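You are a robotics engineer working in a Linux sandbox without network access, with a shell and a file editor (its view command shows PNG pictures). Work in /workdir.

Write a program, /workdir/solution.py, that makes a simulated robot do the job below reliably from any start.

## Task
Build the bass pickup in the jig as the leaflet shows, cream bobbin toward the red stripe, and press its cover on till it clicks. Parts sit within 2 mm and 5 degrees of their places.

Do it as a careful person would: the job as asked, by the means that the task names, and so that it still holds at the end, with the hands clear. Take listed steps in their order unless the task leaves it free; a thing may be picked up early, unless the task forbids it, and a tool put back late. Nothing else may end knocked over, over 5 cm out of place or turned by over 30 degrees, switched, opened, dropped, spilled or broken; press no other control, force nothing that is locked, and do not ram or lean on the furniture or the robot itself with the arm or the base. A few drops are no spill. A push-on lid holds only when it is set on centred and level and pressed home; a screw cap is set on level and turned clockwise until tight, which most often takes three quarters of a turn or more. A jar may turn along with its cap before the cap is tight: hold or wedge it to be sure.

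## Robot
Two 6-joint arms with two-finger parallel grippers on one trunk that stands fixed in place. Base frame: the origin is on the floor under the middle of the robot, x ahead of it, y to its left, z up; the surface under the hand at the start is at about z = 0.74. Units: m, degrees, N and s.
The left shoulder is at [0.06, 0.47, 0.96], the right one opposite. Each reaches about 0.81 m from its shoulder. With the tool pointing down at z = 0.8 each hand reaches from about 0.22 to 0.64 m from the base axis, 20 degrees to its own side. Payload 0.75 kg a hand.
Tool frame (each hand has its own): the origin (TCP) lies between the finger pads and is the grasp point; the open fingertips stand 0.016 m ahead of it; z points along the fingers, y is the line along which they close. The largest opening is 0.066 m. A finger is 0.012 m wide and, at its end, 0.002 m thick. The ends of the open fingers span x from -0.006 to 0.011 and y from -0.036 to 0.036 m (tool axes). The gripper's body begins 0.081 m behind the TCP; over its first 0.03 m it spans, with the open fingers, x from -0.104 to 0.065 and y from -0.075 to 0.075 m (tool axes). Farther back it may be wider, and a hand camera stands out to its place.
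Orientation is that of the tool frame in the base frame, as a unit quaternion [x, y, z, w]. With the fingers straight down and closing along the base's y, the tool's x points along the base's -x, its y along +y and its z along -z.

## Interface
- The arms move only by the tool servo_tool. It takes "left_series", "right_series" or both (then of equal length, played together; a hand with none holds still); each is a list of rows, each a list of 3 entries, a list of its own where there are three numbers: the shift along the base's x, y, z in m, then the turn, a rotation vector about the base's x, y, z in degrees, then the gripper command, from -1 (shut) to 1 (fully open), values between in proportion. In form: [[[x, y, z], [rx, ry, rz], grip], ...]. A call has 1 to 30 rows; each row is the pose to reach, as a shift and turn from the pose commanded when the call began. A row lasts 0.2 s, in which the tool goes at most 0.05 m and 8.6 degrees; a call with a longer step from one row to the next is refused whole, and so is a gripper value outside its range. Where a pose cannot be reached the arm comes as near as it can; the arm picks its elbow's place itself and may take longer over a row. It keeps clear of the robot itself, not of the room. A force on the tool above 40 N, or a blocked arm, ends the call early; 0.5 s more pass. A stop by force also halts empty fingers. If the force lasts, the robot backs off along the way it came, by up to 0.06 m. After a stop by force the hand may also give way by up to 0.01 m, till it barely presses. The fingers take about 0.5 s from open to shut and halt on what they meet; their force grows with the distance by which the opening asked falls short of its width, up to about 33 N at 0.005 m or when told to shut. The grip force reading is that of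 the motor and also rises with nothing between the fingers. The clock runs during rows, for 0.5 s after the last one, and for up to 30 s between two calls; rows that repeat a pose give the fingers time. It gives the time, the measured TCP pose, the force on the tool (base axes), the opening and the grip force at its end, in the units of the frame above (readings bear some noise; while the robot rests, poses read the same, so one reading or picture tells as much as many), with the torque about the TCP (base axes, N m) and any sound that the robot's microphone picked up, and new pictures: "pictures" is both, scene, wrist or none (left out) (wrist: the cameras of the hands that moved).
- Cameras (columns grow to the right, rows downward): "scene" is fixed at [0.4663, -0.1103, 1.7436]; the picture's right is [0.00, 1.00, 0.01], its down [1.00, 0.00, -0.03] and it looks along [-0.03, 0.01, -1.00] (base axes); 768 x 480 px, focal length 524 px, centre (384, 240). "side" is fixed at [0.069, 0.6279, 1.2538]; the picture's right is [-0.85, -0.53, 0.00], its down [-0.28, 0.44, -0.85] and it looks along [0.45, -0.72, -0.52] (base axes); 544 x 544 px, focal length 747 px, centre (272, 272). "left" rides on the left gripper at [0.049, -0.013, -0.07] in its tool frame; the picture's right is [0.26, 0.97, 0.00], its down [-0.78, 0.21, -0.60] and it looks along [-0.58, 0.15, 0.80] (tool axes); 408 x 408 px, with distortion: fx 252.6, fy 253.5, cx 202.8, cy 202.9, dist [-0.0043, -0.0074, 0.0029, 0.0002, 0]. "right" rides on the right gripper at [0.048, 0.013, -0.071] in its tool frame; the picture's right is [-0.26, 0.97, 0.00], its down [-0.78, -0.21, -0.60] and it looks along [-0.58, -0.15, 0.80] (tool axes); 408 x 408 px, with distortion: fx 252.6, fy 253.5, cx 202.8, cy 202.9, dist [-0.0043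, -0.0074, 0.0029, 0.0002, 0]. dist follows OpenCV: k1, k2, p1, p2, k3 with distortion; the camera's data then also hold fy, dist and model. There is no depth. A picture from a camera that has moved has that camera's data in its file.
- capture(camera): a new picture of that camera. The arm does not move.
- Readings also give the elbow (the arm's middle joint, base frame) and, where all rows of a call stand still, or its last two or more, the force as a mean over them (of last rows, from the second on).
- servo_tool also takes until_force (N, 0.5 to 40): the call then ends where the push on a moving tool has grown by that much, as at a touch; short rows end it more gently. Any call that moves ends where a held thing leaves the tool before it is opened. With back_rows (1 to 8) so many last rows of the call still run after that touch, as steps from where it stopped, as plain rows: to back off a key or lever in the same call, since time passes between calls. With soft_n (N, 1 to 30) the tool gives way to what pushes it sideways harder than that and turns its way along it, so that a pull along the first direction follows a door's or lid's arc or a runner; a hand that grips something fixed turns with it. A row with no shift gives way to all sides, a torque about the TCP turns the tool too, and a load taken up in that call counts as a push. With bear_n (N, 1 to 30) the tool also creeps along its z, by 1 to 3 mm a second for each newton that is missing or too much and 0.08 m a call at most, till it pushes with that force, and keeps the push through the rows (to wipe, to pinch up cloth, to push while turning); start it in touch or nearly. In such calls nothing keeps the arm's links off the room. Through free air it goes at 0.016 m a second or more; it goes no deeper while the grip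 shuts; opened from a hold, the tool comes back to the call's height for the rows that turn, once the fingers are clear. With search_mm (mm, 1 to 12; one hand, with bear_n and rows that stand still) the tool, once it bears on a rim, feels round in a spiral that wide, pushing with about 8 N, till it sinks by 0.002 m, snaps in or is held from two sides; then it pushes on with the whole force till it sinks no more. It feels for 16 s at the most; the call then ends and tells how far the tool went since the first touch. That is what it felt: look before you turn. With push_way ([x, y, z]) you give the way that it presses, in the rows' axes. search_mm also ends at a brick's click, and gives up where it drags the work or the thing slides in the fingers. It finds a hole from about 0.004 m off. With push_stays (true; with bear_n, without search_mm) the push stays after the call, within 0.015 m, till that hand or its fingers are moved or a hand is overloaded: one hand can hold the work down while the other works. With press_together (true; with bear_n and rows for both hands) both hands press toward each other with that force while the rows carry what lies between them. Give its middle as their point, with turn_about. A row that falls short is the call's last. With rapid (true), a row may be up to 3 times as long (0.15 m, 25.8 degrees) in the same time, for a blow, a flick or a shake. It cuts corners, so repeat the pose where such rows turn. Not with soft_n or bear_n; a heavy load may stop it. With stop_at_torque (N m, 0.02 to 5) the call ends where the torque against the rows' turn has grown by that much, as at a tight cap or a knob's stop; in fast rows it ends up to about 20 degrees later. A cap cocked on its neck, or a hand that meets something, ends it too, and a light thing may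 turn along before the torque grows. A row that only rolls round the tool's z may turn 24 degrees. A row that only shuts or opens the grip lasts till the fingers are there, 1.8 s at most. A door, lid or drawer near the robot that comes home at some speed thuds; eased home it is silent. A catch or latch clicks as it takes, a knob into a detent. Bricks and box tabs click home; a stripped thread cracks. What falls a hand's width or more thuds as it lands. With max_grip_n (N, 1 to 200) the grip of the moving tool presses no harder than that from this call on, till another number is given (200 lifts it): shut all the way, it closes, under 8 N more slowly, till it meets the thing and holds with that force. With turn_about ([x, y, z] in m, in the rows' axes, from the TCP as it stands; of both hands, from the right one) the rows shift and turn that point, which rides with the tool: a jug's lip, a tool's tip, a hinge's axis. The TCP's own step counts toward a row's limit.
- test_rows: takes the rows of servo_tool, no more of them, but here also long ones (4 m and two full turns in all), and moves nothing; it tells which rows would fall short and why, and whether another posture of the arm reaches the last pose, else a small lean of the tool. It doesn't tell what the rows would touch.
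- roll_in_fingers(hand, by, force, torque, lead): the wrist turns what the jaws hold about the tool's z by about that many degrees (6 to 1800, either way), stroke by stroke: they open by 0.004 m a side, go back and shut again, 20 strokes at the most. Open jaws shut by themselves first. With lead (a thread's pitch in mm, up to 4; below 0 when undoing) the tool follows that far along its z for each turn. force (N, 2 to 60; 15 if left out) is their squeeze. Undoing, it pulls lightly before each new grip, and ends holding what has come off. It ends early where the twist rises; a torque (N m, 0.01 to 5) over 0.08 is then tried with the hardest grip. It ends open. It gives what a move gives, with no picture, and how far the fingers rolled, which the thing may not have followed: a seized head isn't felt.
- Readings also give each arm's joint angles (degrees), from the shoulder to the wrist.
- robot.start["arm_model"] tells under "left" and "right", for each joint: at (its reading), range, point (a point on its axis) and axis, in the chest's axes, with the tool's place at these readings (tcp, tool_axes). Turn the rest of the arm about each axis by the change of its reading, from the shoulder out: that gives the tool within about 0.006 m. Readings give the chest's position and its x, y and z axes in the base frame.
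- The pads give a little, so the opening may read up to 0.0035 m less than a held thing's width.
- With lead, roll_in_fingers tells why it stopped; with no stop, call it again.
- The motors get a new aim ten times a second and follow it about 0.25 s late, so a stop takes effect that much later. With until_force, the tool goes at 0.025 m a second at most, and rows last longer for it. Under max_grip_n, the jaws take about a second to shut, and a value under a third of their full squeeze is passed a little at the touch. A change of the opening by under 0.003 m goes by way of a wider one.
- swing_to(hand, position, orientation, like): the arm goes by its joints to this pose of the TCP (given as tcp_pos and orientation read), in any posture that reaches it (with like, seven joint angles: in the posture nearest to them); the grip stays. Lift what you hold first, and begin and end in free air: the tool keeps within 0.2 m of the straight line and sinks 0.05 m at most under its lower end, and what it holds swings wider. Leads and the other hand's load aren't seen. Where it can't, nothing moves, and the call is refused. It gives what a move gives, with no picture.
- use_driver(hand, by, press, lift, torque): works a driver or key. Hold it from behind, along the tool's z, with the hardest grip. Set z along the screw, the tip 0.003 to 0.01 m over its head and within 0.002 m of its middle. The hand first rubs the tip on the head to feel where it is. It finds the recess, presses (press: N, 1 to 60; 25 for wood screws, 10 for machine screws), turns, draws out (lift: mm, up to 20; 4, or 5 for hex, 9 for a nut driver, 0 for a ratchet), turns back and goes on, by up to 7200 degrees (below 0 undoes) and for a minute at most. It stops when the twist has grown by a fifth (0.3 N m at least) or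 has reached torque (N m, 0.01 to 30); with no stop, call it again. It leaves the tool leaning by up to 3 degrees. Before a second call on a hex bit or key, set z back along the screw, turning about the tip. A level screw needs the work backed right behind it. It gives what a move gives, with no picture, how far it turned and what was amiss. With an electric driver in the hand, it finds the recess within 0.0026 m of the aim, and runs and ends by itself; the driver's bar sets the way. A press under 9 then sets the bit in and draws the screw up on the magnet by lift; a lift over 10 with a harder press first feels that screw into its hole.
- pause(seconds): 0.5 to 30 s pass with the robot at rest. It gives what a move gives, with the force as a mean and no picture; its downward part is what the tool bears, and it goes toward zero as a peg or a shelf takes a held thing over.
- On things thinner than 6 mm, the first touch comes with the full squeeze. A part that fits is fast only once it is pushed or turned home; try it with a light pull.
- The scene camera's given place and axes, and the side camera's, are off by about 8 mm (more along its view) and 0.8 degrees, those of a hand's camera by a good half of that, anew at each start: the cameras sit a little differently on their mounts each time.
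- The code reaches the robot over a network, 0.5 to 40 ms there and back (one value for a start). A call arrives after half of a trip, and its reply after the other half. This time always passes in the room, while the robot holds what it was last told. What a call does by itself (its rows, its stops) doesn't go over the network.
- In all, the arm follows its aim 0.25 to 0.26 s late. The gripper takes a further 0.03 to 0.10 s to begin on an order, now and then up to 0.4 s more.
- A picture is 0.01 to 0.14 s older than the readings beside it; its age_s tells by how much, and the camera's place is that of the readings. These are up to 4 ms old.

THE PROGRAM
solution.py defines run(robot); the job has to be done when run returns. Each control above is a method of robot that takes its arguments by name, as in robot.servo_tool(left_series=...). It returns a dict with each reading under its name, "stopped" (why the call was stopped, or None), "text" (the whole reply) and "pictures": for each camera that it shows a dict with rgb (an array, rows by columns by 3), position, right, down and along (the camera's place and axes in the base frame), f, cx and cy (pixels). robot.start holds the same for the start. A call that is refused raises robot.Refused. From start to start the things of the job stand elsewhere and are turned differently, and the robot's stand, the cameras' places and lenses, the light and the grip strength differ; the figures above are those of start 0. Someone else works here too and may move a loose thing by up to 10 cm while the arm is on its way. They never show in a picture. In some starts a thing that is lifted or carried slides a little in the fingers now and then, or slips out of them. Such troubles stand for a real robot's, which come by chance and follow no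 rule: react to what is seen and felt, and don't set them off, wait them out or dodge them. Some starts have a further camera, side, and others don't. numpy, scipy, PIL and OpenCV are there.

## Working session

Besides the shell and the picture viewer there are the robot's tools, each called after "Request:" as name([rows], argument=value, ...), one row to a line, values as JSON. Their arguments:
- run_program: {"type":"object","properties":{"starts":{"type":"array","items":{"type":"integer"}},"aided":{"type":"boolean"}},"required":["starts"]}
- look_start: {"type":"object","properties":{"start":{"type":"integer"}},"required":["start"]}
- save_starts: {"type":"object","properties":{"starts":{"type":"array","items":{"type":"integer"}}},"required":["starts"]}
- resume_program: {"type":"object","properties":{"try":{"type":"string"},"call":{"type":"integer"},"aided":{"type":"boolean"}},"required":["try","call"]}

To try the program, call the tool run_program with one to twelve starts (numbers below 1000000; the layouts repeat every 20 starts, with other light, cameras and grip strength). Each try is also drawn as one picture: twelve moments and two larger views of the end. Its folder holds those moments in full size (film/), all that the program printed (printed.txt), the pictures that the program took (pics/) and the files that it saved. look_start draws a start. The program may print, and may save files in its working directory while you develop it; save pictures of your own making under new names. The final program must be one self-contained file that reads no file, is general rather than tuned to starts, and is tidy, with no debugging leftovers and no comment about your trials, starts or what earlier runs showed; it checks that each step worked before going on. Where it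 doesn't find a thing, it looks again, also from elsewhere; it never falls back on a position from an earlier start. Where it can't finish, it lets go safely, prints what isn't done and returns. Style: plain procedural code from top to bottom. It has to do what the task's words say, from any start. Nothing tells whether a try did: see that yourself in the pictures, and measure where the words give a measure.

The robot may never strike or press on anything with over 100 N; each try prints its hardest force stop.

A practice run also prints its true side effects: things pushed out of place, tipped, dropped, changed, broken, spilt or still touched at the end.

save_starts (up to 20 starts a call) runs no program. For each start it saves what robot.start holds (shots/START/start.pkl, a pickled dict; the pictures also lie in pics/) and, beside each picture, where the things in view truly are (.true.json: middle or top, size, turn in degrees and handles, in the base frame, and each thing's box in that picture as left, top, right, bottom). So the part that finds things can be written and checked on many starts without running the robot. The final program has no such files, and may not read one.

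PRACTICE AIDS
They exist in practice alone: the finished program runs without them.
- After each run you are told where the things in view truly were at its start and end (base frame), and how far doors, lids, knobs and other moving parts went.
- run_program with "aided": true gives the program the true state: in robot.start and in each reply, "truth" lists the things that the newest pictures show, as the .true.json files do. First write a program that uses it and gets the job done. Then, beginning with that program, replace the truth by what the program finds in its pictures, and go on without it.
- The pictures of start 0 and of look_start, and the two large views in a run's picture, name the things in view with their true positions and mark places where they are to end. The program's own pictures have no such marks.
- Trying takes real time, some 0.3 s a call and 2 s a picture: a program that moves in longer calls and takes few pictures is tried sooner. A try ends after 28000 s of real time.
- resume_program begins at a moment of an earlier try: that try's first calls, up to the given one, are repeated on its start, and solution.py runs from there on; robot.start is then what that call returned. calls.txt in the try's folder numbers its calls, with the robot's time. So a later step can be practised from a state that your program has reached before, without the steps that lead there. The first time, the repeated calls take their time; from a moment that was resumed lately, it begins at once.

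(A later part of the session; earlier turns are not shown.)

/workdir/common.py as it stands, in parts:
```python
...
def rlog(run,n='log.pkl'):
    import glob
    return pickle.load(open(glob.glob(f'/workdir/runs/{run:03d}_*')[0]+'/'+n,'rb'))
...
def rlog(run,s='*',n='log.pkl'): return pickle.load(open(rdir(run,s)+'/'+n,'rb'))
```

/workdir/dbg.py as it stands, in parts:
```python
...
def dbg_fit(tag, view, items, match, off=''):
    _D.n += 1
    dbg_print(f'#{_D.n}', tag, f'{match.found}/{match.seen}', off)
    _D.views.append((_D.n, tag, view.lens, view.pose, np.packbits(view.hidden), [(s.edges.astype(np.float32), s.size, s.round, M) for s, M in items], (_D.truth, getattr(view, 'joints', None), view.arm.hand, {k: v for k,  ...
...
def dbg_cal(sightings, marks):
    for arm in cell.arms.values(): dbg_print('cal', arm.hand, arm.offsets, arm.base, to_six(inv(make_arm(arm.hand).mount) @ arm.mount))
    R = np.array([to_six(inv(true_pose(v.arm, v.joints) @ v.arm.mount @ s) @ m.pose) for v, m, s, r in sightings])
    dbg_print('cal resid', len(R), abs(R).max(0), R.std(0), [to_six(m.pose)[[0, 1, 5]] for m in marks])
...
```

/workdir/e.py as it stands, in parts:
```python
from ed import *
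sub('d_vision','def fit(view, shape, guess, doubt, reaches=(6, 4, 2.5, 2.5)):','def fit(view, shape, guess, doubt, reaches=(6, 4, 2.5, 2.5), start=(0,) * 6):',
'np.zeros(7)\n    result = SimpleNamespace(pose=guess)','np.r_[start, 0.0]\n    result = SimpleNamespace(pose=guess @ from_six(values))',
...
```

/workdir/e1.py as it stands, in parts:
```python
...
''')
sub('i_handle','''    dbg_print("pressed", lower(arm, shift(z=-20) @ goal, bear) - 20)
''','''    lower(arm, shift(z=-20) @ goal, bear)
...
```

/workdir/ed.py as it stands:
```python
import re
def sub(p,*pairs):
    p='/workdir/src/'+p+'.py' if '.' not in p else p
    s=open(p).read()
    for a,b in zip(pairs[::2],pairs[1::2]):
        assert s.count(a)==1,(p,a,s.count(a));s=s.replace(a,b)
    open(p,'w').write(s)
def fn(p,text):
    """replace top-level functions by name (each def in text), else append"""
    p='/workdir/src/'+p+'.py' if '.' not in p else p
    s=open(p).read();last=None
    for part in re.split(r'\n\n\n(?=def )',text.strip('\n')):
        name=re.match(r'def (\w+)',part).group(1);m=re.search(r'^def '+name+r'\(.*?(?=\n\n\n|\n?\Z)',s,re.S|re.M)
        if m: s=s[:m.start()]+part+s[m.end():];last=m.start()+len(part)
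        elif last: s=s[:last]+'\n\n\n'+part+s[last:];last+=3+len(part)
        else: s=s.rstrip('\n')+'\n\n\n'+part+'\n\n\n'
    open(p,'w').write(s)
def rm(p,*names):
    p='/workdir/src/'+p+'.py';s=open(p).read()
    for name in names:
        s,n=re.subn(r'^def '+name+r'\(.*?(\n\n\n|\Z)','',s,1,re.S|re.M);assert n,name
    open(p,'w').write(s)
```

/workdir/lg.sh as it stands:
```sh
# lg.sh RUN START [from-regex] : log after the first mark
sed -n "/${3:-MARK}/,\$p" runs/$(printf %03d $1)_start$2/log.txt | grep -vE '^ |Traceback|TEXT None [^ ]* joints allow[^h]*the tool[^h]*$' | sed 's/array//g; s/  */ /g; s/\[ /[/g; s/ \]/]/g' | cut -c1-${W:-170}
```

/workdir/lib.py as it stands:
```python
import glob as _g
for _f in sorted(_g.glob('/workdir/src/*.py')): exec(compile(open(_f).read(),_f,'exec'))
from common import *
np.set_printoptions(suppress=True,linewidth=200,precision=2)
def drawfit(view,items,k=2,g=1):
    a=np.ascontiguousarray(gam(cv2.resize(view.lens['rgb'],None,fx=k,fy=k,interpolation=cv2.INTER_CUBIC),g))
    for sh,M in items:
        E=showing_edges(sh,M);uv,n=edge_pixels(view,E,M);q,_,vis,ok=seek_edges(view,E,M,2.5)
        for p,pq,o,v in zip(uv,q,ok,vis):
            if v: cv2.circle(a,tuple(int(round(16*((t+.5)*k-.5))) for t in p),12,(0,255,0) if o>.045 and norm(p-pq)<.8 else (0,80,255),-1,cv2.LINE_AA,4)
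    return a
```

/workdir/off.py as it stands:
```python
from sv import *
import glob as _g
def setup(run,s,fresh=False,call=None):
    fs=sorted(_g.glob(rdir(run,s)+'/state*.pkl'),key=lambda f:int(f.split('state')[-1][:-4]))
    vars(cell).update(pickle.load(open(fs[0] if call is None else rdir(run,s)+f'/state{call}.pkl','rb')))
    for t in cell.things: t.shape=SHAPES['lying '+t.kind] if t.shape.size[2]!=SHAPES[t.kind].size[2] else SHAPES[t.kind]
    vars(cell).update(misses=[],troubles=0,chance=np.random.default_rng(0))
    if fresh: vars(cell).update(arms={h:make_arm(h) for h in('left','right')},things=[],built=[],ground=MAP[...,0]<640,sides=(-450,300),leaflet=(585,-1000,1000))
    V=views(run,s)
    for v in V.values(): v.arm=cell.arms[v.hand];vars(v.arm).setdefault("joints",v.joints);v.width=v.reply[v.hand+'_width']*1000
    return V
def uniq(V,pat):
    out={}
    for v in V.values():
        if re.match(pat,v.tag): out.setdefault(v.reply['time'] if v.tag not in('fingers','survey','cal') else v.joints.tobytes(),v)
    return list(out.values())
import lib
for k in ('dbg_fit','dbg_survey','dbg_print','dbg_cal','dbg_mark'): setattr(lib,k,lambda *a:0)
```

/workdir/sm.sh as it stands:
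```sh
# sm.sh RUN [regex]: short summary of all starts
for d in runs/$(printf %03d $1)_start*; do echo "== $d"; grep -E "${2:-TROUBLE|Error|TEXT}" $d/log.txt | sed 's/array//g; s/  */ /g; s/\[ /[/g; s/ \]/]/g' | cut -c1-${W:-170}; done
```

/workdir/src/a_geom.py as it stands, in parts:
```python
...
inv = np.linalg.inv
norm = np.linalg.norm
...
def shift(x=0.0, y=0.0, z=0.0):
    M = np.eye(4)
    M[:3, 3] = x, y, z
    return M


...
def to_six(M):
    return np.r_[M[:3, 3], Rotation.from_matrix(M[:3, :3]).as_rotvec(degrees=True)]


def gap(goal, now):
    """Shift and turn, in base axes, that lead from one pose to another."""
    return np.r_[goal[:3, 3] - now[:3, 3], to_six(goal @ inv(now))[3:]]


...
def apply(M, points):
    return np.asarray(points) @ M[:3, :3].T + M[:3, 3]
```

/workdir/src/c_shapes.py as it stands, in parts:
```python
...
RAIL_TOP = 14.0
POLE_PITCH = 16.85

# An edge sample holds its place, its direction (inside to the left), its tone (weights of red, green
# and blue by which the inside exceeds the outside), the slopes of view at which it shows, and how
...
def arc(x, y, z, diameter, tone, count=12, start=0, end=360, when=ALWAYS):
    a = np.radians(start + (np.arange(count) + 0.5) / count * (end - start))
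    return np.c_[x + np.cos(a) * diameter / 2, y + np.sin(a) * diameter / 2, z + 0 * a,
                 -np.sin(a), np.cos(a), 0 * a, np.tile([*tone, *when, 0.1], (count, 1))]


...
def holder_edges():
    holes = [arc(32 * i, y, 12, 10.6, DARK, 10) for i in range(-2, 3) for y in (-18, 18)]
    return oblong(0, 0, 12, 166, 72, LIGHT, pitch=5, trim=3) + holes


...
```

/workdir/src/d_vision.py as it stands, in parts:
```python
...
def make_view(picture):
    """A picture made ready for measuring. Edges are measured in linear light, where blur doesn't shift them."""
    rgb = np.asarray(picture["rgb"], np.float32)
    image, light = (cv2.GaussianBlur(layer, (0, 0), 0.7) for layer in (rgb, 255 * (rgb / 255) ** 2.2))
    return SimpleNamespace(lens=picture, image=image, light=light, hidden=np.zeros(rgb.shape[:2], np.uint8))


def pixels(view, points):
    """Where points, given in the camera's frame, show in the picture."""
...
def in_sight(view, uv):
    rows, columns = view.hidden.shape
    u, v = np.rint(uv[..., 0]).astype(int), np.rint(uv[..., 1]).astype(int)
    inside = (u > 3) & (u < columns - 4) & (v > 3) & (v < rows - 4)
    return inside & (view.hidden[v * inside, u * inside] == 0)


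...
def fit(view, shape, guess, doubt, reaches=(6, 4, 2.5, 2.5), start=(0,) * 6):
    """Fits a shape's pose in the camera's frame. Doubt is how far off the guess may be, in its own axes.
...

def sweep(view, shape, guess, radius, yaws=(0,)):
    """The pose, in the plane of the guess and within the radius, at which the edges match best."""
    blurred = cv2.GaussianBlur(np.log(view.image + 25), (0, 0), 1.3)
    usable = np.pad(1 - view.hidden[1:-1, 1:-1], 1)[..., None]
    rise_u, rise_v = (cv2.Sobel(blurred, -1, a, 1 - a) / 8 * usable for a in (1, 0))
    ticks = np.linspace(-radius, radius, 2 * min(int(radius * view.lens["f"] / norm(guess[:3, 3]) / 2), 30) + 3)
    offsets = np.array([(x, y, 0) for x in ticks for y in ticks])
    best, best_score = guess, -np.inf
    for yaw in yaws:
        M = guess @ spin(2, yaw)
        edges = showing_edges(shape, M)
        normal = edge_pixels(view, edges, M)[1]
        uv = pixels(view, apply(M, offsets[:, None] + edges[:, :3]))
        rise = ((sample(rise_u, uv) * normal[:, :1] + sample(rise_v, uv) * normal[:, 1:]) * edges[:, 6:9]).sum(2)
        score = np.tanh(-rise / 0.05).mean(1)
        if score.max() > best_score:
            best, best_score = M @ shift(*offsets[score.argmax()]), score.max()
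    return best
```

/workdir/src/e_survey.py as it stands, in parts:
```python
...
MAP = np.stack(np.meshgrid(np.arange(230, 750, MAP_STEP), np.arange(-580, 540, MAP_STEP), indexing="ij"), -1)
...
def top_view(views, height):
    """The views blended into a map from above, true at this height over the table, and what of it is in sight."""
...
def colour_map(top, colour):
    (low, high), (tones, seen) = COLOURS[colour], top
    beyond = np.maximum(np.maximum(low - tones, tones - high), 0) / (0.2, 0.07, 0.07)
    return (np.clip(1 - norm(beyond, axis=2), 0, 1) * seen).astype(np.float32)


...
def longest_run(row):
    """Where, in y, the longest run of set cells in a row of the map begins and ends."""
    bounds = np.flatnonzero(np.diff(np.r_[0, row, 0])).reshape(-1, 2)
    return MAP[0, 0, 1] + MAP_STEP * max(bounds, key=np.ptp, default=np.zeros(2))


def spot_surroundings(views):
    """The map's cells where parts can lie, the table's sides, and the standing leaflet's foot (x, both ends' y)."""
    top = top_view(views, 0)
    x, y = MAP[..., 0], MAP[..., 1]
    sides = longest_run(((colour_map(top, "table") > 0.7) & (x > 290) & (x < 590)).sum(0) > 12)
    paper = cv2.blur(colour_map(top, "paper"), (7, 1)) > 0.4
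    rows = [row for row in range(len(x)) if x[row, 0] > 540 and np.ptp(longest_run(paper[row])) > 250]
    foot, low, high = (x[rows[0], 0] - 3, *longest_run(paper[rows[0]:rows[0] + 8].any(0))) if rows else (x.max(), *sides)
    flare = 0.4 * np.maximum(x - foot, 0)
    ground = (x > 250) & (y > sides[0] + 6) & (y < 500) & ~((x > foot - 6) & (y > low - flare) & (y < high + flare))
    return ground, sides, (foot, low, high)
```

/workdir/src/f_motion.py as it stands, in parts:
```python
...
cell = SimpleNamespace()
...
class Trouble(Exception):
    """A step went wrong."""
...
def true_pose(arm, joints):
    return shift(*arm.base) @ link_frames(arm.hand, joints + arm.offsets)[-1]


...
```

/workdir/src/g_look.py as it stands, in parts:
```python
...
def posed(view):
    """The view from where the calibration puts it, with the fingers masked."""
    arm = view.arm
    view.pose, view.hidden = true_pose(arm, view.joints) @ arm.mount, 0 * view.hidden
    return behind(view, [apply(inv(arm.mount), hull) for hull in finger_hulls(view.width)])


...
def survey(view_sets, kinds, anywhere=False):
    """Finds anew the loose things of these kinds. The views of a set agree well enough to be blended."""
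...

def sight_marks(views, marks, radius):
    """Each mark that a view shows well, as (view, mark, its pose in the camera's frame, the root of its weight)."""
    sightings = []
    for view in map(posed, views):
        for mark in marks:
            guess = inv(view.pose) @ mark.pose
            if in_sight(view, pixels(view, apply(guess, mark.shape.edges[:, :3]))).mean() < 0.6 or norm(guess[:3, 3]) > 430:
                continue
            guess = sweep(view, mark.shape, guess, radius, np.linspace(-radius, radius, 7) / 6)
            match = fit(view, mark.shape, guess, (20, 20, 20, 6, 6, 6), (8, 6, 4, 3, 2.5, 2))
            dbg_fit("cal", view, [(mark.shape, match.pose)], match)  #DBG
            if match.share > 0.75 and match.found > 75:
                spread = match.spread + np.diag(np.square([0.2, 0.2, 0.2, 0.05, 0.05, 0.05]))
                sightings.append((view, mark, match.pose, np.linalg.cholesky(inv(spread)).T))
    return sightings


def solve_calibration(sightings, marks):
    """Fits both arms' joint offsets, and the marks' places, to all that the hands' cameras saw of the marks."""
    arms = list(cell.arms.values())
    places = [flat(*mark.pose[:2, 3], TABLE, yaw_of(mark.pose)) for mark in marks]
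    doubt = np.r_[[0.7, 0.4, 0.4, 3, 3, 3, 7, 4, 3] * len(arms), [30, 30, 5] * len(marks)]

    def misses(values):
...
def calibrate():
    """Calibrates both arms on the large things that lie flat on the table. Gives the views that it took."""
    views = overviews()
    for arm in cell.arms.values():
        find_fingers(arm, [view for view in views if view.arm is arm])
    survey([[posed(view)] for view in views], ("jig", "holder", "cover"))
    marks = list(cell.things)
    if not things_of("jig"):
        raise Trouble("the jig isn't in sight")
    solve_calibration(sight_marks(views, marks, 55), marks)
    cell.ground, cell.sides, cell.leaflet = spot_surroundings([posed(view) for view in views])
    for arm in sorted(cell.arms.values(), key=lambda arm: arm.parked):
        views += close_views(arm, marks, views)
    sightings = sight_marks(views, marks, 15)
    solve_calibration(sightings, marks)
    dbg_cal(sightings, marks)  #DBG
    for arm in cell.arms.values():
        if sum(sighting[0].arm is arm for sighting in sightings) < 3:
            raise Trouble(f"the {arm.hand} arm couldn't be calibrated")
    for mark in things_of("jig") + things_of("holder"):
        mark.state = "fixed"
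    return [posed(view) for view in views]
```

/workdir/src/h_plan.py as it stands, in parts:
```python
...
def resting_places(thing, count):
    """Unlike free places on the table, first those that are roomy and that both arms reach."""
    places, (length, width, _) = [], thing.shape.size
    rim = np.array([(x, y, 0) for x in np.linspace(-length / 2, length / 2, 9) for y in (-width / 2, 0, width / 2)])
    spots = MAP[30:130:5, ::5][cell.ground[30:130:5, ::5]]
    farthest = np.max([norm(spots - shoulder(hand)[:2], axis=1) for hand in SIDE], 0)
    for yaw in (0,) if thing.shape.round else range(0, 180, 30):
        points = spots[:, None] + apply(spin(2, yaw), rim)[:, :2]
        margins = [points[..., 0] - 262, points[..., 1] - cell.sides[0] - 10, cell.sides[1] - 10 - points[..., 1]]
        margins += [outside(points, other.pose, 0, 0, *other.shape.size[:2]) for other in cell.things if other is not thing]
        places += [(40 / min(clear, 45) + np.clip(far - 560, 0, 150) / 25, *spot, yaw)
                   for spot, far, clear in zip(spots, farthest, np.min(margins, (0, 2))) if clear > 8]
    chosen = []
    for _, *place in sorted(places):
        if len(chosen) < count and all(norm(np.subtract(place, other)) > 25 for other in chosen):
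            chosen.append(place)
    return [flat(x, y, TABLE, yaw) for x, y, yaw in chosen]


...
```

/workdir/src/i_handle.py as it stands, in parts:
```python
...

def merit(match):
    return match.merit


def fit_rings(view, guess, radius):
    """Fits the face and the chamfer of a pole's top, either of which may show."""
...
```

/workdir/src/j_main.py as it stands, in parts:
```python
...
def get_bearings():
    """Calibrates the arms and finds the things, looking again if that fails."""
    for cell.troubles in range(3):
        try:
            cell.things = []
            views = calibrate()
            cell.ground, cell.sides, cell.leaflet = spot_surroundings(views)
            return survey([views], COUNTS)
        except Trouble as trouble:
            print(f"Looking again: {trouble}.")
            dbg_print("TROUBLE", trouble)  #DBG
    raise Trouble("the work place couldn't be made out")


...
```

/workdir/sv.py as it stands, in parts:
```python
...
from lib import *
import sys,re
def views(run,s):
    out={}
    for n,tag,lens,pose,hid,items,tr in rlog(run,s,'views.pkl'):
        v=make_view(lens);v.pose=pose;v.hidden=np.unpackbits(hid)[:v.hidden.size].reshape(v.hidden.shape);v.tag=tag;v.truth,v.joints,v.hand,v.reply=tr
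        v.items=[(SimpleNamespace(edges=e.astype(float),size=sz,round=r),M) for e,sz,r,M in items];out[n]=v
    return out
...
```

View /workdir/v/a.png

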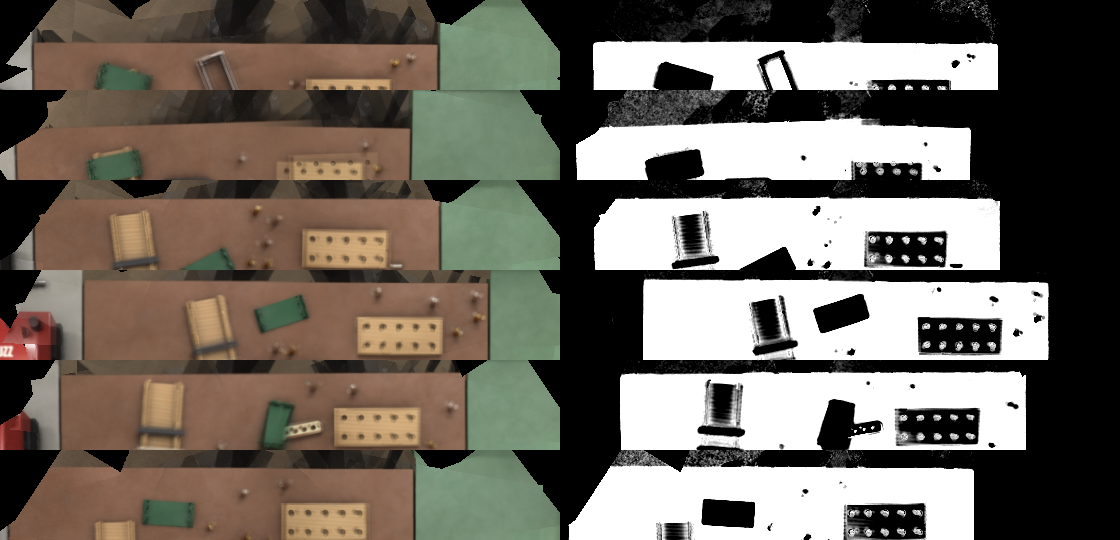

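```bash
cd /workdir && W=230 ./sm.sh 27 '\] cal (left|right|resid)'; cat > t51.py <<'EOF'
from off import *
V=setup(27,7)
for n,v in V.items():
    if v.tag=='cal':
        posed(v);sh,M=v.items[0];P=v.pose@M
        print(n,v.hand,sh.size[:2],to_six(P).round(1))
EOF
python t51.py | tail -32
```

```text
== runs/027_start0
[81 t157] cal left [-0.58 -0.21 -0.31 1.27 -2.66 -1.81] [-2.63 -0.76 -4.44] [2.22 5.24 -4.96 -0.46 0.31 0.4]
[81 t157] cal right [0.14 0.58 -0.09 -1.67 -1.29 3.91] [2.43 0.81 2.4] [-3.74 3.74 8.08 -0.04 0.09 0.46]
[81 t157] cal resid 24 [1.39 1.05 1.63 0.98 0.72 0.24] [0.39 0.41 0.48 0.47 0.26 0.09] [([534.52, -93.37, 89.74]), ([425.58, 117.56, 89.76]), ([392.18, -142.87, 21.33])]
== runs/027_start15
[72 t142] cal left [-0.4 0.31 -0.56 1.12 1.9 0.13] [0.3 -1.67 -2.02] [1.73 -1.74 -1.73 -0.25 0.44 0.34]
[72 t142] cal right [0.43 1.18 -0.36 -2.41 1.48 -5.] [-0.15 1.67 6.59] [4.73 5.77 -7.3 -0.23 -0.7 -0.04]
[72 t142] cal resid 18 [2.7 1.75 5.99 0.9 0.93 0.16] [0.97 0.61 1.81 0.5 0.27 0.07] [([472.42, 8.73, 89.71]), ([363.14, 218.76, 89.81]), ([537.26, -152.89, 79.41])]
== runs/027_start17
[73 t146] cal left [-0.17 0.14 -0.16 1.03 -2.35 -2.25] [-0.43 -2.5 -1.32] [-5.37 -1.47 3.25 0.22 -0.14 0.16]
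[73 t146] cal right [0.1 0.78 -0.07 -1.68 -2.03 -2.7] [0.09 2.47 4.66] [-3.7 0.82 1.91 -0.84 -0.13 -0.75]
[73 t146] cal resid 19 [2.5 5.11 5.88 1.63 1.03 0.97] [0.63 1.23 1.6 0.55 0.37 0.23] [([484.2 , -141.36, 89.92]), ([375.23, 69.22, 89.83]), ([500.77, -255.41, 1.13])]
== runs/027_start2
[79 t154] cal left [-0.65 0.5 0.22 3.69 -2.08 2.08] [-8.79 -1.15 1.21] [1.9 -2.96 9.76 -0.01 0.43 -0.45]
[79 t154] cal right [-0.69 0.02 0.5 2.52 1.01 0.88] [8.7 1.17 2.48] [-0.68 0.59 -1.57 0.25 -0.63 -0.07]
[79 t154] cal resid 22 [8.83 3.04 4.83 2.33 1.15 0.41] [1.9 0.78 1.47 0.57 0.28 0.12] [([475.89, -35.64, 90.39]), ([364.38, 173.8 , 90.4]), ([585.37, -313.3 , 24.54])]
== runs/027_start7
[75 t153] cal left [0.01 -0.24 -0.35 -3.24 0.28 -1.14] [0.01 0.01 -3.23] [-0.95 -0.4 -4.62 -0.13 0.59 0.78]
[75 t153] cal right [-0.01 -0.01 0.26 5.58 0.42 2.9] [0.11 -0.05 1.17] [-2.84 0.15 -8.01 -0.33 0.18 0.46]
[75 t153] cal resid 16 [11.04 2.94 10.83 2.2 2.03 0.27] [2.72 0.88 2.98 0.63 0.52 0.11] [([513.38, -122.05, 91.71]), ([411.95, 61.34, 89.02]), ([578.82, -339.25, 90.66])]
== runs/027_start8
[84 t171] cal left [-0.25 0.35 -0.29 1.43 -2.54 -1.54] [-1.46 -0.71 -0.72] [-2.06 -0.11 4.62 -0.12 0.46 0.05]
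[84 t171] cal right [0.06 0.79 -0.52 -0.28 -2.38 1.42] [0.97 0.73 3.05] [4.99 -0.95 -3.32 -0.04 0.07 0.19]
[84 t171] cal resid 20 [1.36 0.64 3.6 0.76 0.75 0.2] [0.46 0.3 1.05 0.3 0.23 0.07] [([486.14, -88.72, 90.16]), ([368.63, 110.57, 88.97]), ([547.67, -234.76, 113.13])]
25 left [166.  72.] [412.1  61.4 739.5  -0.3  -0.   89.1]
26 left [166.  72.] [411.9  61.2 739.8  -0.5  -0.4  89.1]
27 left [166.  72.] [411.8  60.8 739.3  -0.4   0.   89.1]
28 right [102.  49.] [ 579.  -338.4  739.6   -0.1   -0.    90.8]
29 right [170.  90.] [ 510.7 -124.9  746.1    1.8    1.7   91.9]
30 right [102.  49.] [ 578.9 -339.3  739.9   -0.1    0.2   90.7]
31 right [170.  90.] [ 512.5 -122.2  740.7    0.1    0.4   91.7]
32 right [166.  72.] [395.9 118.2 737.6   0.7  -0.1  91.6]
33 right [170.  90.] [ 513.9 -122.2  742.2   -0.7    0.4   91.8]
34 right [102.  49.] [ 578.9 -338.8  738.4    0.3   -0.9   90.7]
35 left [166.  72.] [412.1  61.4 739.5  -0.4  -0.   89.1]
36 left [166.  72.] [411.9  61.1 739.8  -0.5  -0.4  89.1]
37 left [166.  72.] [411.9  60.8 739.3  -0.4  -0.   89.1]
38 right [102.  49.] [ 579.  -338.5  739.5   -0.1   -0.    90.8]
39 right [170.  90.] [ 510.8 -124.9  746.1    1.7    1.7   91.9]
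40 right [170.  90.] [ 512.3 -132.7  751.2   -1.4    1.8   91.6]
41 right [102.  49.] [ 578.9 -339.3  739.9   -0.2    0.3   90.6]
42 right [170.  90.] [ 512.5 -122.2  740.7    0.1    0.4   91.7]
43 right [166.  72.] [397.9  53.8 737.8   0.6  -0.2  91.6]
44 right [170.  90.] [ 514.  -122.2  742.2   -0.8    0.3   91.8]
45 right [170.  90.] [ 512.3 -122.5  742.9   -0.5    0.7   91.4]
46 right [170.  90.] [ 513.8 -122.3  739.4    0.2    0.3   91.7]
47 right [166.  72.] [398.3  53.  739.    0.   -0.1  91.8]
48 right [166.  72.] [398.3  53.2 739.8   0.4  -0.1  91.7]
49 right [102.  49.] [ 578.8 -339.4  740.6    0.2    0.    90.6]
50 right [170.  90.] [ 513.7 -121.5  739.6    0.4    0.3   91.7]
51 right [166.  72.] [398.5  53.5 739.8   0.5   0.   91.7]
52 right [102.  49.] [ 578.9 -339.4  740.3   -0.5   -0.4   90.6]
53 left [166.  72.] [412.1  61.4 740.3  -0.2  -0.2  89. ]
54 left [166.  72.] [411.9  61.5 740.    0.   -0.2  88.9]
```

```bash
cd /workdir && grep -E '#[0-9]+ cal' runs/027_start7/log.txt | awk '{printf "%s:%s ", $3,$5}'; rm -f v/a.png; python sv.py 27 7 '32,43,47,48,51,53,39,40' 4 0.7
```

```text
#25:194/194 #26:175/175 #27:194/194 #28:184/184 #29:159/167 #30:184/184 #31:237/242 #32:95/155 #33:190/196 #34:99/99 #35:194/194 #36:175/175 #37:194/194 #38:184/184 #39:159/167 #40:136/161 #41:184/184 #42:237/242 #43:99/156 #44:191/196 #45:151/159 #46:177/219 #47:97/138 #48:134/194 #49:184/184 #50:188/229 #51:134/194 #52:184/184 #53:184/184 #54:194/194 
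```

View /workdir/v/a.png

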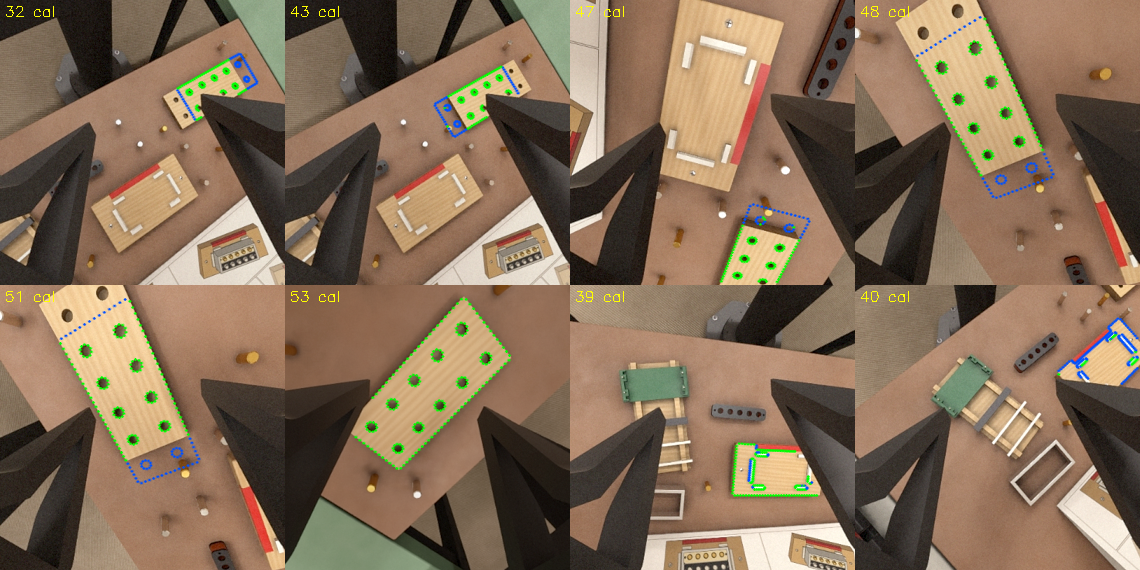

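```bash
cd /workdir && cat > t52.py <<'EOF'
from off import *
import time
for run,s in [(27,7),(27,2),(27,15),(27,17)]:
    V=setup(run,s);vs=uniq(V,'cal|survey|fingers');vs=[v for v in vs if v.reply['time']<180]
    marks=[t for t in cell.things if t.kind in('jig','holder','cover')]
    out=[]
    def df(tag,view,items,match,off=''):
        m=[m for m in marks if m.shape is items[0][0]][0]
        out.append(f"{view.arm.hand[0]}{m.kind[:3]} {match.share:.2f}/{match.merit:.2f} sw{match.swell:.1f} d{norm(match.pose[:3,3]):.0f} e{norm(gap(view.pose@match.pose,m.pose)[:3]):.1f}")
    lib.dbg_fit=df
    t=time.time();S=sight_marks(vs,marks,15);print(s,len(vs),round(time.time()-t,1),' | '.join(out))
EOF
python t52.py
```

```text
7 20 1.9 lhol 0.98/0.98 sw0.1 d331 e0.5 | lhol 0.98/0.98 sw0.1 d380 e0.3 | lhol 0.98/0.98 sw0.1 d341 e0.9 | rcov 0.98/0.98 sw0.0 d320 e1.2 | rjig 0.94/0.93 sw-0.4 d354 e7.2 | rjig 0.83/0.82 sw-1.3 d389 e15.4 | rcov 0.98/0.98 sw0.1 d322 e0.3 | rjig 0.97/0.96 sw-0.1 d340 e1.1 | rhol 0.63/0.62 sw0.2 d381 e16.1 | rjig 0.95/0.95 sw-0.2 d345 e2.3 | rjig 0.93/0.93 sw-0.4 d338 e3.2 | rhol 0.69/0.67 sw0.2 d402 e15.3 | rjig 0.80/0.79 sw0.1 d192 e0.8 | rhol 0.69/0.67 sw0.1 d295 e16.1 | rhol 0.68/0.68 sw0.0 d189 e15.9 | rcov 0.98/0.98 sw-0.2 d189 e0.5 | rjig 0.81/0.80 sw0.1 d191 e0.8 | rhol 0.68/0.68 sw0.0 d187 e15.6 | rcov 0.98/0.98 sw-0.1 d189 e0.1 | lhol 0.98/0.98 sw0.0 d192 e0.3 | lhol 0.98/0.98 sw0.0 d191 e0.2
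2 22 2.7 lhol 0.98/0.97 sw0.2 d324 e1.0 | lhol 0.98/0.98 sw0.1 d293 e0.4 | lhol 0.98/0.98 sw0.2 d289 e0.2 | rcov 0.98/0.96 sw0.1 d311 e0.5 | rcov 0.98/0.95 sw0.1 d331 e0.3 | rcov 0.98/0.96 sw-0.0 d317 e0.6 | rjig 0.92/0.90 sw-0.2 d335 e3.8 | rjig 0.89/0.87 sw-0.6 d352 e5.5 | rcov 0.98/0.96 sw0.1 d352 e0.4 | rjig 0.82/0.81 sw-0.1 d351 e1.3 | rjig 0.79/0.77 sw-0.1 d189 e0.7 | rhol 0.98/0.98 sw0.1 d351 e1.1 | rhol 0.98/0.98 sw0.0 d183 e0.6 | rcov 0.98/0.97 sw-0.1 d191 e0.0 | rjig 0.81/0.79 sw0.0 d188 e0.6 | rhol 0.98/0.98 sw0.1 d183 e0.8 | rjig 0.83/0.81 sw-1.1 d396 e10.3 | rcov 0.95/0.93 sw-0.2 d191 e0.8 | ljig 0.86/0.85 sw-0.1 d192 e0.2 | lhol 0.98/0.98 sw0.0 d199 e0.3 | ljig 0.78/0.76 sw0.0 d191 e0.5 | ljig 0.73/0.72 sw-0.2 d340 e4.1 | lhol 0.98/0.98 sw0.1 d193 e0.2
15 20 2.7 lhol 0.98/0.98 sw0.1 d327 e0.6 | lhol 0.98/0.98 sw0.1 d318 e0.7 | lhol 0.98/0.98 sw0.1 d351 e0.6 | lhol 0.98/0.98 sw0.1 d327 e1.1 | ljig 0.83/0.82 sw-0.7 d354 e5.0 | lhol 0.98/0.98 sw0.1 d307 e0.2 | rcov 0.98/0.97 sw0.1 d353 e0.8 | rcov 0.98/0.96 sw0.1 d332 e0.6 | rjig 0.92/0.91 sw-0.4 d363 e6.5 | rcov 0.98/0.97 sw-0.1 d315 e0.6 | rjig 0.83/0.82 sw-0.1 d191 e1.2 | rcov 0.98/0.97 sw0.1 d189 e0.4 | rjig 0.83/0.81 sw0.3 d184 e0.4 | rcov 0.98/0.98 sw-0.1 d190 e0.5 | ljig 0.87/0.86 sw-0.0 d192 e0.2 | lhol 0.98/0.98 sw0.0 d195 e0.5 | ljig 0.74/0.74 sw-0.0 d193 e0.8 | ljig 0.78/0.77 sw-0.2 d348 e3.7 | lhol 0.98/0.98 sw0.0 d193 e0.4
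17 20 2.3 lhol 0.98/0.98 sw0.1 d315 e0.4 | lhol 0.98/0.98 sw0.0 d373 e0.2 | lhol 0.98/0.98 sw0.1 d325 e0.4 | rcov 0.98/0.97 sw-0.1 d295 e1.1 | rjig 0.95/0.94 sw-0.3 d331 e3.2 | rcov 0.98/0.97 sw-0.1 d298 e0.6 | rjig 0.99/0.98 sw-0.2 d310 e1.4 | rhol 0.98/0.98 sw0.2 d376 e1.1 | rjig 0.89/0.89 sw-0.1 d310 e1.7 | rcov 0.98/0.97 sw-0.1 d320 e1.4 | rjig 0.89/0.89 sw0.1 d192 e0.2 | rhol 0.98/0.98 sw0.0 d188 e0.7 | rcov 0.98/0.97 sw0.0 d193 e0.2 | rjig 0.84/0.84 sw-0.1 d189 e0.7 | rcov 0.98/0.96 sw0.2 d249 e7.7 | rhol 0.98/0.98 sw0.0 d189 e0.3 | rcov 0.98/0.98 sw-0.2 d192 e0.3 | lhol 0.98/0.98 sw0.0 d190 e0.1 | lhol 0.98/0.98 sw0.0 d193 e0.2
```

```bash
cd /workdir && cat > e2.py <<'EOF'
from ed import *
sub('c_shapes','''POLE_PITCH = 16.85
''','''POLE_PITCH = 16.85
HOLDER_PITCH = 32.0
''','arc(32 * i, y','arc(HOLDER_PITCH * i, y')
fn('g_look','''
def sight_marks(views, marks, radius):
    """Each mark that a view shows well, as (view, mark, its pose in the camera's frame, the root of its weight).

    The holder also matches fairly when one hole off, and the jig's faint edges tell little from afar.
    """
    sightings = []
    for view in map(posed, views):
        for mark in marks:
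            guess = inv(view.pose) @ mark.pose
            distance = norm(guess[:3, 3])
            if in_sight(view, pixels(view, apply(guess, mark.shape.edges[:, :3]))).mean() < 0.6 or distance > 430:
                continue
            guess = sweep(view, mark.shape, guess, radius, np.linspace(-radius, radius, 7) / 6)
            match = max((fit(view, mark.shape, guess @ shift(HOLDER_PITCH * i), (20, 20, 20, 6, 6, 6), (8, 6, 4, 3, 2.5, 2))
                         for i in ((0, -1, 1) if mark.kind == "holder" else (0,))), key=merit)
            dbg_fit("cal", view, [(mark.shape, match.pose)], match)  #DBG
            if match.share > 0.72 and match.found > 75:
                spread = match.spread * (25 if mark.kind == "jig" and distance > 250 else 1)
                spread += np.diag(np.square([0.2, 0.2, 0.2, 0.05, 0.05, 0.05]))
                sightings.append((view, mark, match.pose, np.linalg.cholesky(inv(spread)).T))
    return sightings
''')
sub('g_look','''    sightings = sight_marks(views, marks, 15)
    solve_calibration(sightings, marks)
    dbg_cal(sightings, marks)  #DBG
    for arm in cell.arms.values():
        if sum(sighting[0].arm is arm for sighting in sightings) < 3:
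            raise Trouble(f"the {arm.hand} arm couldn't be calibrated")
''','''    for radius in (35, 10):
        sightings = sight_marks(views, marks, radius)
        solve_calibration(sightings, marks)
    dbg_cal(sightings, marks)  #DBG
    left, right = ([mark.kind for view, mark, *_ in sightings if view.arm is arm] for arm in cell.arms.values())
    if min(len(left), len(right)) < 3 or not set(left) & set(right):
        raise Trouble("the arms couldn't be calibrated")
''','''    cell.ground, cell.sides, cell.leaflet = spot_surroundings([posed(view) for view in views])
''','''    spot_surroundings([posed(view) for view in views])
''')
rm('i_handle','merit')
sub('d_vision','''def sweep(''','''def merit(match):
    return match.merit


def sweep(''')
fn('e_survey','''
def spot_surroundings(views):
    """Finds the table's front and sides, the standing leaflet's foot (x, both ends' y) and where parts can lie."""
    top = top_view(views, 0)
    x, y = MAP[..., 0], MAP[..., 1]
    table = colour_map(top, "table") > 0.7
    cell.sides = longest_run((table & (x > 330) & (x < 590)).sum(0) > 12)
    cell.front = x[np.argmax(table.sum(1) > 0.7 * table.sum(1).max()), 0]
    paper = cv2.blur(colour_map(top, "paper"), (7, 1)) > 0.4
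    rows = [row for row in range(len(x)) if x[row, 0] > 540 and np.ptp(longest_run(paper[row])) > 250]
    cell.leaflet = (x[rows[0], 0] - 3, *longest_run(paper[rows[0]:rows[0] + 8].any(0))) if rows else (x.max(), *cell.sides)
    foot, low, high = cell.leaflet
    flare = 0.4 * np.maximum(x - foot, 0)
    under_leaflet = (x > foot - 6) & (y > low - flare) & (y < high + flare)
    cell.ground = (x > cell.front) & (y > cell.sides[0] + 6) & (y < 500) & ~under_leaflet
''')
sub('j_main','cell.ground, cell.sides, cell.leaflet = spot_surroundings(views)','spot_surroundings(views)')
sub('h_plan','points[..., 0] - 262','points[..., 0] - cell.front - 25')
EOF
python e2.py; cat > t53.py <<'EOF'
from off import *
import time
for run,s in [(27,7),(27,2),(27,15),(27,17),(27,0),(27,8),(24,1),(24,3),(24,11),(24,13)]:
    V=setup(run,s);mounts={h:a.mount for h,a in cell.arms.items()};ja={h:a.joints for h,a in cell.arms.items()}
    V=setup(run,s,fresh=True)
    for h,a in cell.arms.items(): a.mount=mounts[h];a.joints=ja[h]
    first=uniq(V,'fingers');n0=min(n for n in V if V[n].tag.startswith('locate'));vs=uniq({n:v for n,v in V.items() if n<n0},'survey')
    t=time.time()
    survey([[posed(v)] for v in first],("jig","holder","cover"));marks=list(cell.things)
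    solve_calibration(sight_marks(first,marks,55),marks)
    for r in (35,10):
        S=sight_marks(vs,marks,r);solve_calibration(S,marks)
    spot_surroundings([posed(v) for v in vs])
    print(s,round(time.time()-t),cell.front,[to_six(m.pose)[[0,1,5]].round(1).tolist() for m in marks][:2],' '.join(f"{v.arm.hand[0]}{m.kind[0]}{norm(gap(true_pose(v.arm,v.joints)@v.arm.mount@p,m.pose)[:3]):.1f}" for v,m,p,r in S))
EOF
python t53.py
```

```text
bash:  6229 Killed                     python t53.py
```

```bash
cd /workdir && ./lg.sh 27 15 'MARK silver' | grep -B14 -A1 'gripped 4.6' ; ./lg.sh 27 0 'MARK ferr' | grep -v ' st \|survey 0/0\| own \|track\|MARK' | cut -c1-140 | head -64
```

```text
[506 t598] own black bobbin 67 81 [0.34 0.02 -0.01]
[506 t598] own cream bobbin 161 164 [-0.05 0.05 0.04]
[506 t598] #153 seated silver pole 38/48 [0.23 -0.26 -0. -0. -0. 0.]
[506 t598] result 0.35006727284922673 -0.0014065799575275761 False
[506 t598] MARK silver pole
[506 t598] plan silver pole 3.4 left [8. -0. 18. 65. -0. 168.] [319. -25. 751. -72. -55. -85.] True
[511 t609] #154 locate silver pole 24/40 [-15.81 -17.6 0.09 -0. 0. 6.44]
[513 t612] st [-6.4 -0.08 -3.25 -0.24 1.5 0.09] z19.7 lead [-1.15 -1.4] Fz 0.5
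[514 t613] st [-3.78 0.11 -3.01 -0.36 1.04 0.17] z19.5 lead [-1.15 0.52] Fz -2.9
[516 t615] st [-0.72 -0.22 -1.27 -0.1 0.75 0.03] z5.8 lead [0.48 -0.35] Fz 2.5
[517 t616] st [-2.34 -0.3 -0.87 -0.1 0.89 0.07] z5.4 lead [0.42 -1.14] Fz 1.5
[518 t616] st [-1.98 -0.29 -1.29 -0.2 0.42 -0.15] z5.8 lead [-1.15 -0.34] Fz -1.3
[519 t617] st [-1.62 -0.07 -0.39 -0.2 0.27 -0.1] z4.9 lead [0.48 -0.31] Fz 2.1
[520 t618] st [-1.23 -0.19 -0.49 -0.18 0.22 0.] z5.0 lead [-1.15 -0.29] Fz -1.9
[521 t619] gripped 4.6 32.1 [-1.21 1.1 -1.06 -0.05 0.29 0.02]
[521 t619] TROUBLE the silver pole isn't between the fingers
[116 t221] plan ferrite bar 2.9 right [7. 0. 16. 0. 12. 0.] [535. -93. 759. -0. 0. -90.] True
[120 t230] #94 locate ferrite bar 88/96 [1.31 0.04 -0.19 0. 0.01 0.04]
[129 t238] gripped 10.6 22.7 [-0.27 1.23 -1.56 0.6 -0.23 0.19]
[132 t240] #95 fresh ferrite bar 63/63 [-0.39 0.18 -0. -0. -0. -1.04]
[136 t248] slide [1.09 -0. 1.63 0.01 0.16 0.]
[136 t248] #96 hold ferrite bar 43/67 [0.69 -0.17 -0. 0. 0.27 0.]
[142 t252] slide [0.05 -0. -0.36 0. 0.87 0.]
[142 t252] #98 hold ferrite bar 47/67 [0.13 0.02 -0. 0. 0.69 0.]
[167 t271] peck 6 0.5 5.9 [-0.63 -1.12 -6.39 -0.5 -0.03 -0.01]
[174 t276] slide [1.94 -0. 0.77 0. 0.81 0.]
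[174 t276] #100 hold ferrite bar 51/72 [2.42 -0.08 0. 0. 0.67 0.]
[187 t286] peck 6.4 0.5 2.5 [-0.59 0.17 -2.98 -0.48 0.08 0.05]
[191 t289] slide [-1.89 -0. -0.25 0. 4.8 0.01]
[191 t289] #102 hold ferrite bar 54/66 [-2.12 -0. -0. 0. 4.68 0.01]
[200 t296] peck 6.4 0.5 1.2 [-0.6 -0.54 -1.65 -0.01 0.23 0.05]
[206 t302] #105 seated ferrite bar 91/96 [1.31 -0.44 5.98 -0. -1.46 0.]
[206 t302] result 1.3925419753372232 5.979182171672733 False
[206 t302] plan ferrite bar 3.1 right [-7. 0. 16. -19. 0. 179.] [535. -93. 759. -0. 0. 90.] True
[209 t306] #106 locate ferrite bar 96/96 [1.47 0.24 -2.93 -0.05 -3.02 -0.17]
[218 t315] gripped 10.6 23.4 [0.1 0.14 -0.6 0.31 0.03 -0.14]
[221 t317] #107 fresh ferrite bar 29/66 [-2.13 -0.24 0.02 -0. 0. 0.]
[224 t320] slide [1.44 0.01 2.86 -0.02 0.44 0.]
[224 t320] #108 hold ferrite bar 44/71 [-0.21 0.3 -0. -0. 0.91 0.]
[229 t323] slide [1.62 0. -0.14 -0. 0.21 0.]
[229 t323] #110 hold ferrite bar 49/68 [1.59 -0. -0. -0. 0.39 -0.]
[251 t340] peck 6 0.5 -1.0 [-0.66 -0.42 0.51 -0.06 0. -0.09]
[257 t346] #113 seated ferrite bar 94/96 [-0.29 -0.33 1.55 -0. 0.3 -0.12]
[257 t346] result 0.5221717705479073 1.545824279292423 False
[257 t346] plan ferrite bar 4.6 right [-10. 0. 15. -37. 0. 176.] [535. -93. 759. 0. 0. 90.] True
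[260 t349] #114 locate ferrite bar 86/96 [2.36 -0.25 4.53 -0.25 -0.22 -0.]
[278 t365] gripped 0.0 23.5 [-1.93 0.21 0.17 0.33 0.26 0.08]
[278 t365] TROUBLE the ferrite bar isn't between the fingers
[320 t425] survey rack-0(463,-339,4):0.81 ferr26(538,-93,90):0.79
[320 t425] plan ferrite bar 4.6 right [-17. 0. 16. -19. 0. 179.] [535. -93. 759. 0. 0. 90.] True
[324 t438] #127 locate ferrite bar 85/86 [2.66 2.39 -0.88 0. 0.02 -0.05]
[342 t454] gripped 0.0 26.0 [0.07 -0.18 0.42 0.04 -0.22 -0.08]
[342 t454] TROUBLE the ferrite bar isn't between the fingers
[385 t514] survey rack-0(463,-338,4):0.80 ferr26(534,-96,90):0.72
[385 t514] plan ferrite bar 4.3 right [-8. 0. 16. -28. 0. 178.] [535. -93. 759. 0. 0. 90.] True
[389 t527] #140 locate ferrite bar 86/96 [5.04 -1.39 -0.88 -0. 0.01 -0.56]
[406 t541] gripped 10.3 24.2 [-0.24 -0.05 1.17 0.1 -0.02 -0.03]
[409 t544] #141 fresh ferrite bar 27/58 [1.82 -0.65 -0.02 0. -0. 0.17]
[412 t546] slide [0.78 0.01 1.88 -0.03 0.03 0.]
[412 t546] #142 hold ferrite bar 45/61 [-0.21 0.23 -0. -0. 0.24 0.]
[416 t548] slide [-2.92 0.01 -0.07 -0.02 3.35 -0.]
[416 t548] #144 hold ferrite bar 47/70 [-2.85 0.07 -0. -0. 3.82 -0.]
[443 t569] peck 6 1.4 3.3 [-0.81 -0.56 -4.66 -0.54 -0. 0.33]
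[446 t571] slide [1.43 0.01 0.2 -0.02 0.49 0.]
[446 t571] #146 hold ferrite bar 56/67 [1.36 0.06 -0. -0. 0.57 0.]
[475 t593] peck 6 1.4 3.2 [0.65 -1.41 -4.61 -0. -0.1 -0.13]
[482 t598] slide [0.65 0. -0.15 -0.01 -2.26 0.01]
[482 t598] #148 hold ferrite bar 57/66 [0.93 0.04 -0. -0. -1.69 0.]
[500 t611] peck 6 1.3 2.1 [0.46 -1.65 -3.38 0.06 -0.1 -0.02]
[505 t615] slide [1.02 0.01 0.79 -0.02 -2.54 0.01]
[505 t615] #150 hold ferrite bar 48/63 [0.83 0.12 -0. -0. -2.14 0.]
[534 t636] peck 6 1.0 2.4 [-0.38 -0.9 -3.42 0.12 0.39 0.25]
[538 t639] slide [1.95 0. -0.86 -0.01 -3.66 0.01]
[538 t639] #152 hold ferrite bar 59/60 [2.58 -0.03 -0. -0. -3.02 0.01]
[563 t658] peck 6 0.6 1.9 [-1.14 0.75 -2.48 -0.3 -0.01 -0.07]
[579 t670] slide [-2.79 0. -0.15 -0. 0.26 0.]
[579 t670] #154 hold ferrite bar 51/63 [-2.65 0. -0. 0. 0.36 0.]
[589 t677] peck 6 0.6 5.2 [-0.45 -0.85 -5.79 -0.23 -0.18 -0.01]
[596 t682] slide [2.12 0. -1.33 -0. -1.52 0.]
[596 t682] #156 hold ferrite bar 51/59 [2.83 -0.09 -0. -0. -1.42 0.]
```

```bash
cd /workdir && python - <<'EOF'
from ed import *
sub('sv.py','''    for n,tag,lens,pose,hid,items,tr in rlog(run,s,'views.pkl'):
        v=make_view(lens);''','''    cache={}
    for n,tag,lens,pose,hid,items,tr in rlog(run,s,'views.pkl'):
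        if n>upto: break
        if id(lens) not in cache: cache[id(lens)]=make_view(lens)
        v=SimpleNamespace(**vars(cache[id(lens)]));''','def views(run,s):','def views(run,s,upto=1e9):')
sub('off.py','call=None):','call=None,upto=1e9):','V=views(run,s)','V=views(run,s,upto)')
sub('t53.py','V=setup(run,s);','V=setup(run,s,upto=100);','fresh=True','fresh=True,upto=100')
EOF
free -g | head -2; python t53.py; awk '/^\[133 /,/^\[167 /' runs/027_start0/log.txt | grep -v TEXT | sed 's/  */ /g' | cut -c1-110
```

```text
               total        used        free      shared  buff/cache   available
Mem:               3           0           3           0           0           3
Still running in the background as job /tmp/bash_jobs.1000/f6baee898822 (pid 6279).
```

```bash
cd /workdir && rm -f v/a.png; python sv.py 27 0 '95,96,98,100,102,105' 3 1.0
```

```text
(no output)
```

View /workdir/v/a.png

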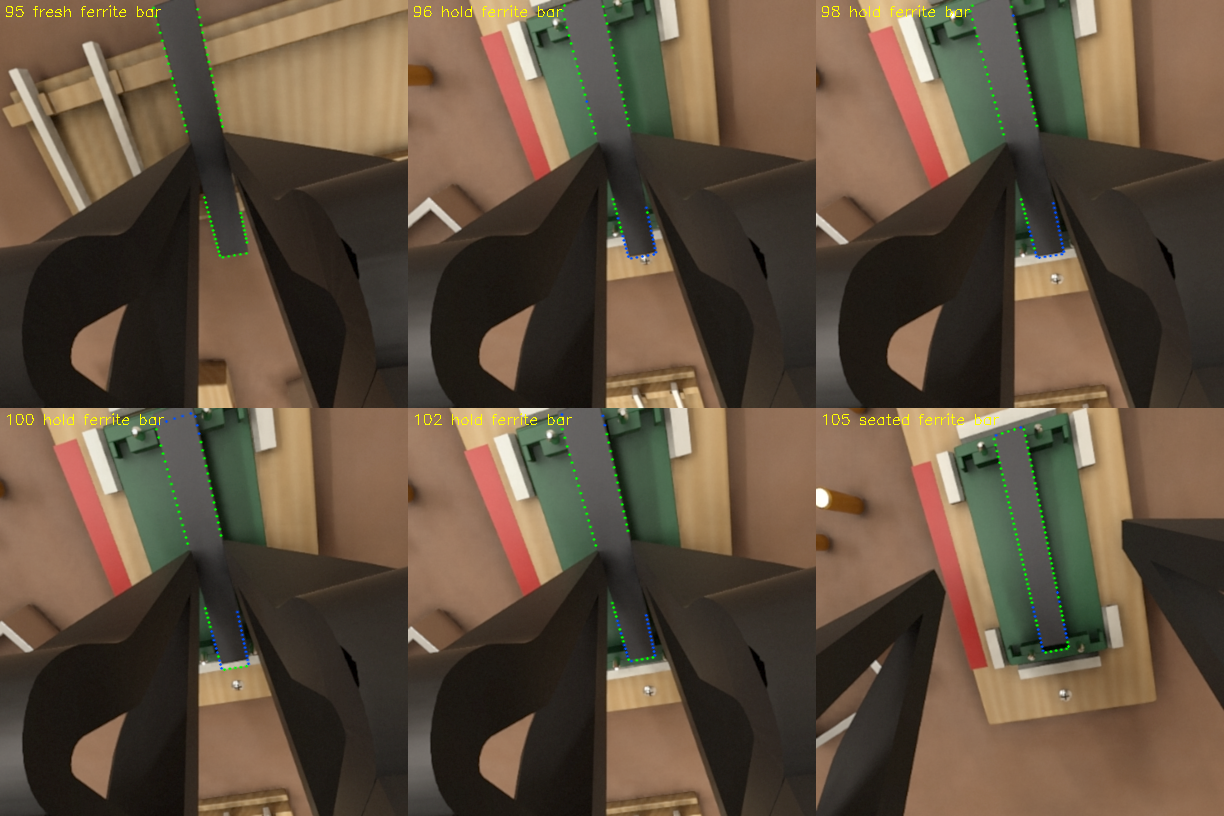

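```bash
cat /tmp/bash_jobs.1000/f6baee898822/stdout | tail -50; top -bn1 | head -10 | tail -4
```

```text
               total        used        free      shared  buff/cache   available
Mem:               3           0           3           0           0           3
  PID USER      PR  NI    VIRT    RES    SHR S  %CPU  %MEM     TIME+ COMMAND
 6284 agent     20   0 1239428 784968  58900 R 107.6  19.2   9:37.28 python3.13
    1 root      10 -10   66312  14108  10072 S   0.0   0.3   1:21.20 process_a+
    2 root      20   0       0      0      0 S   0.0   0.0   0:00.01 kthreadd
```

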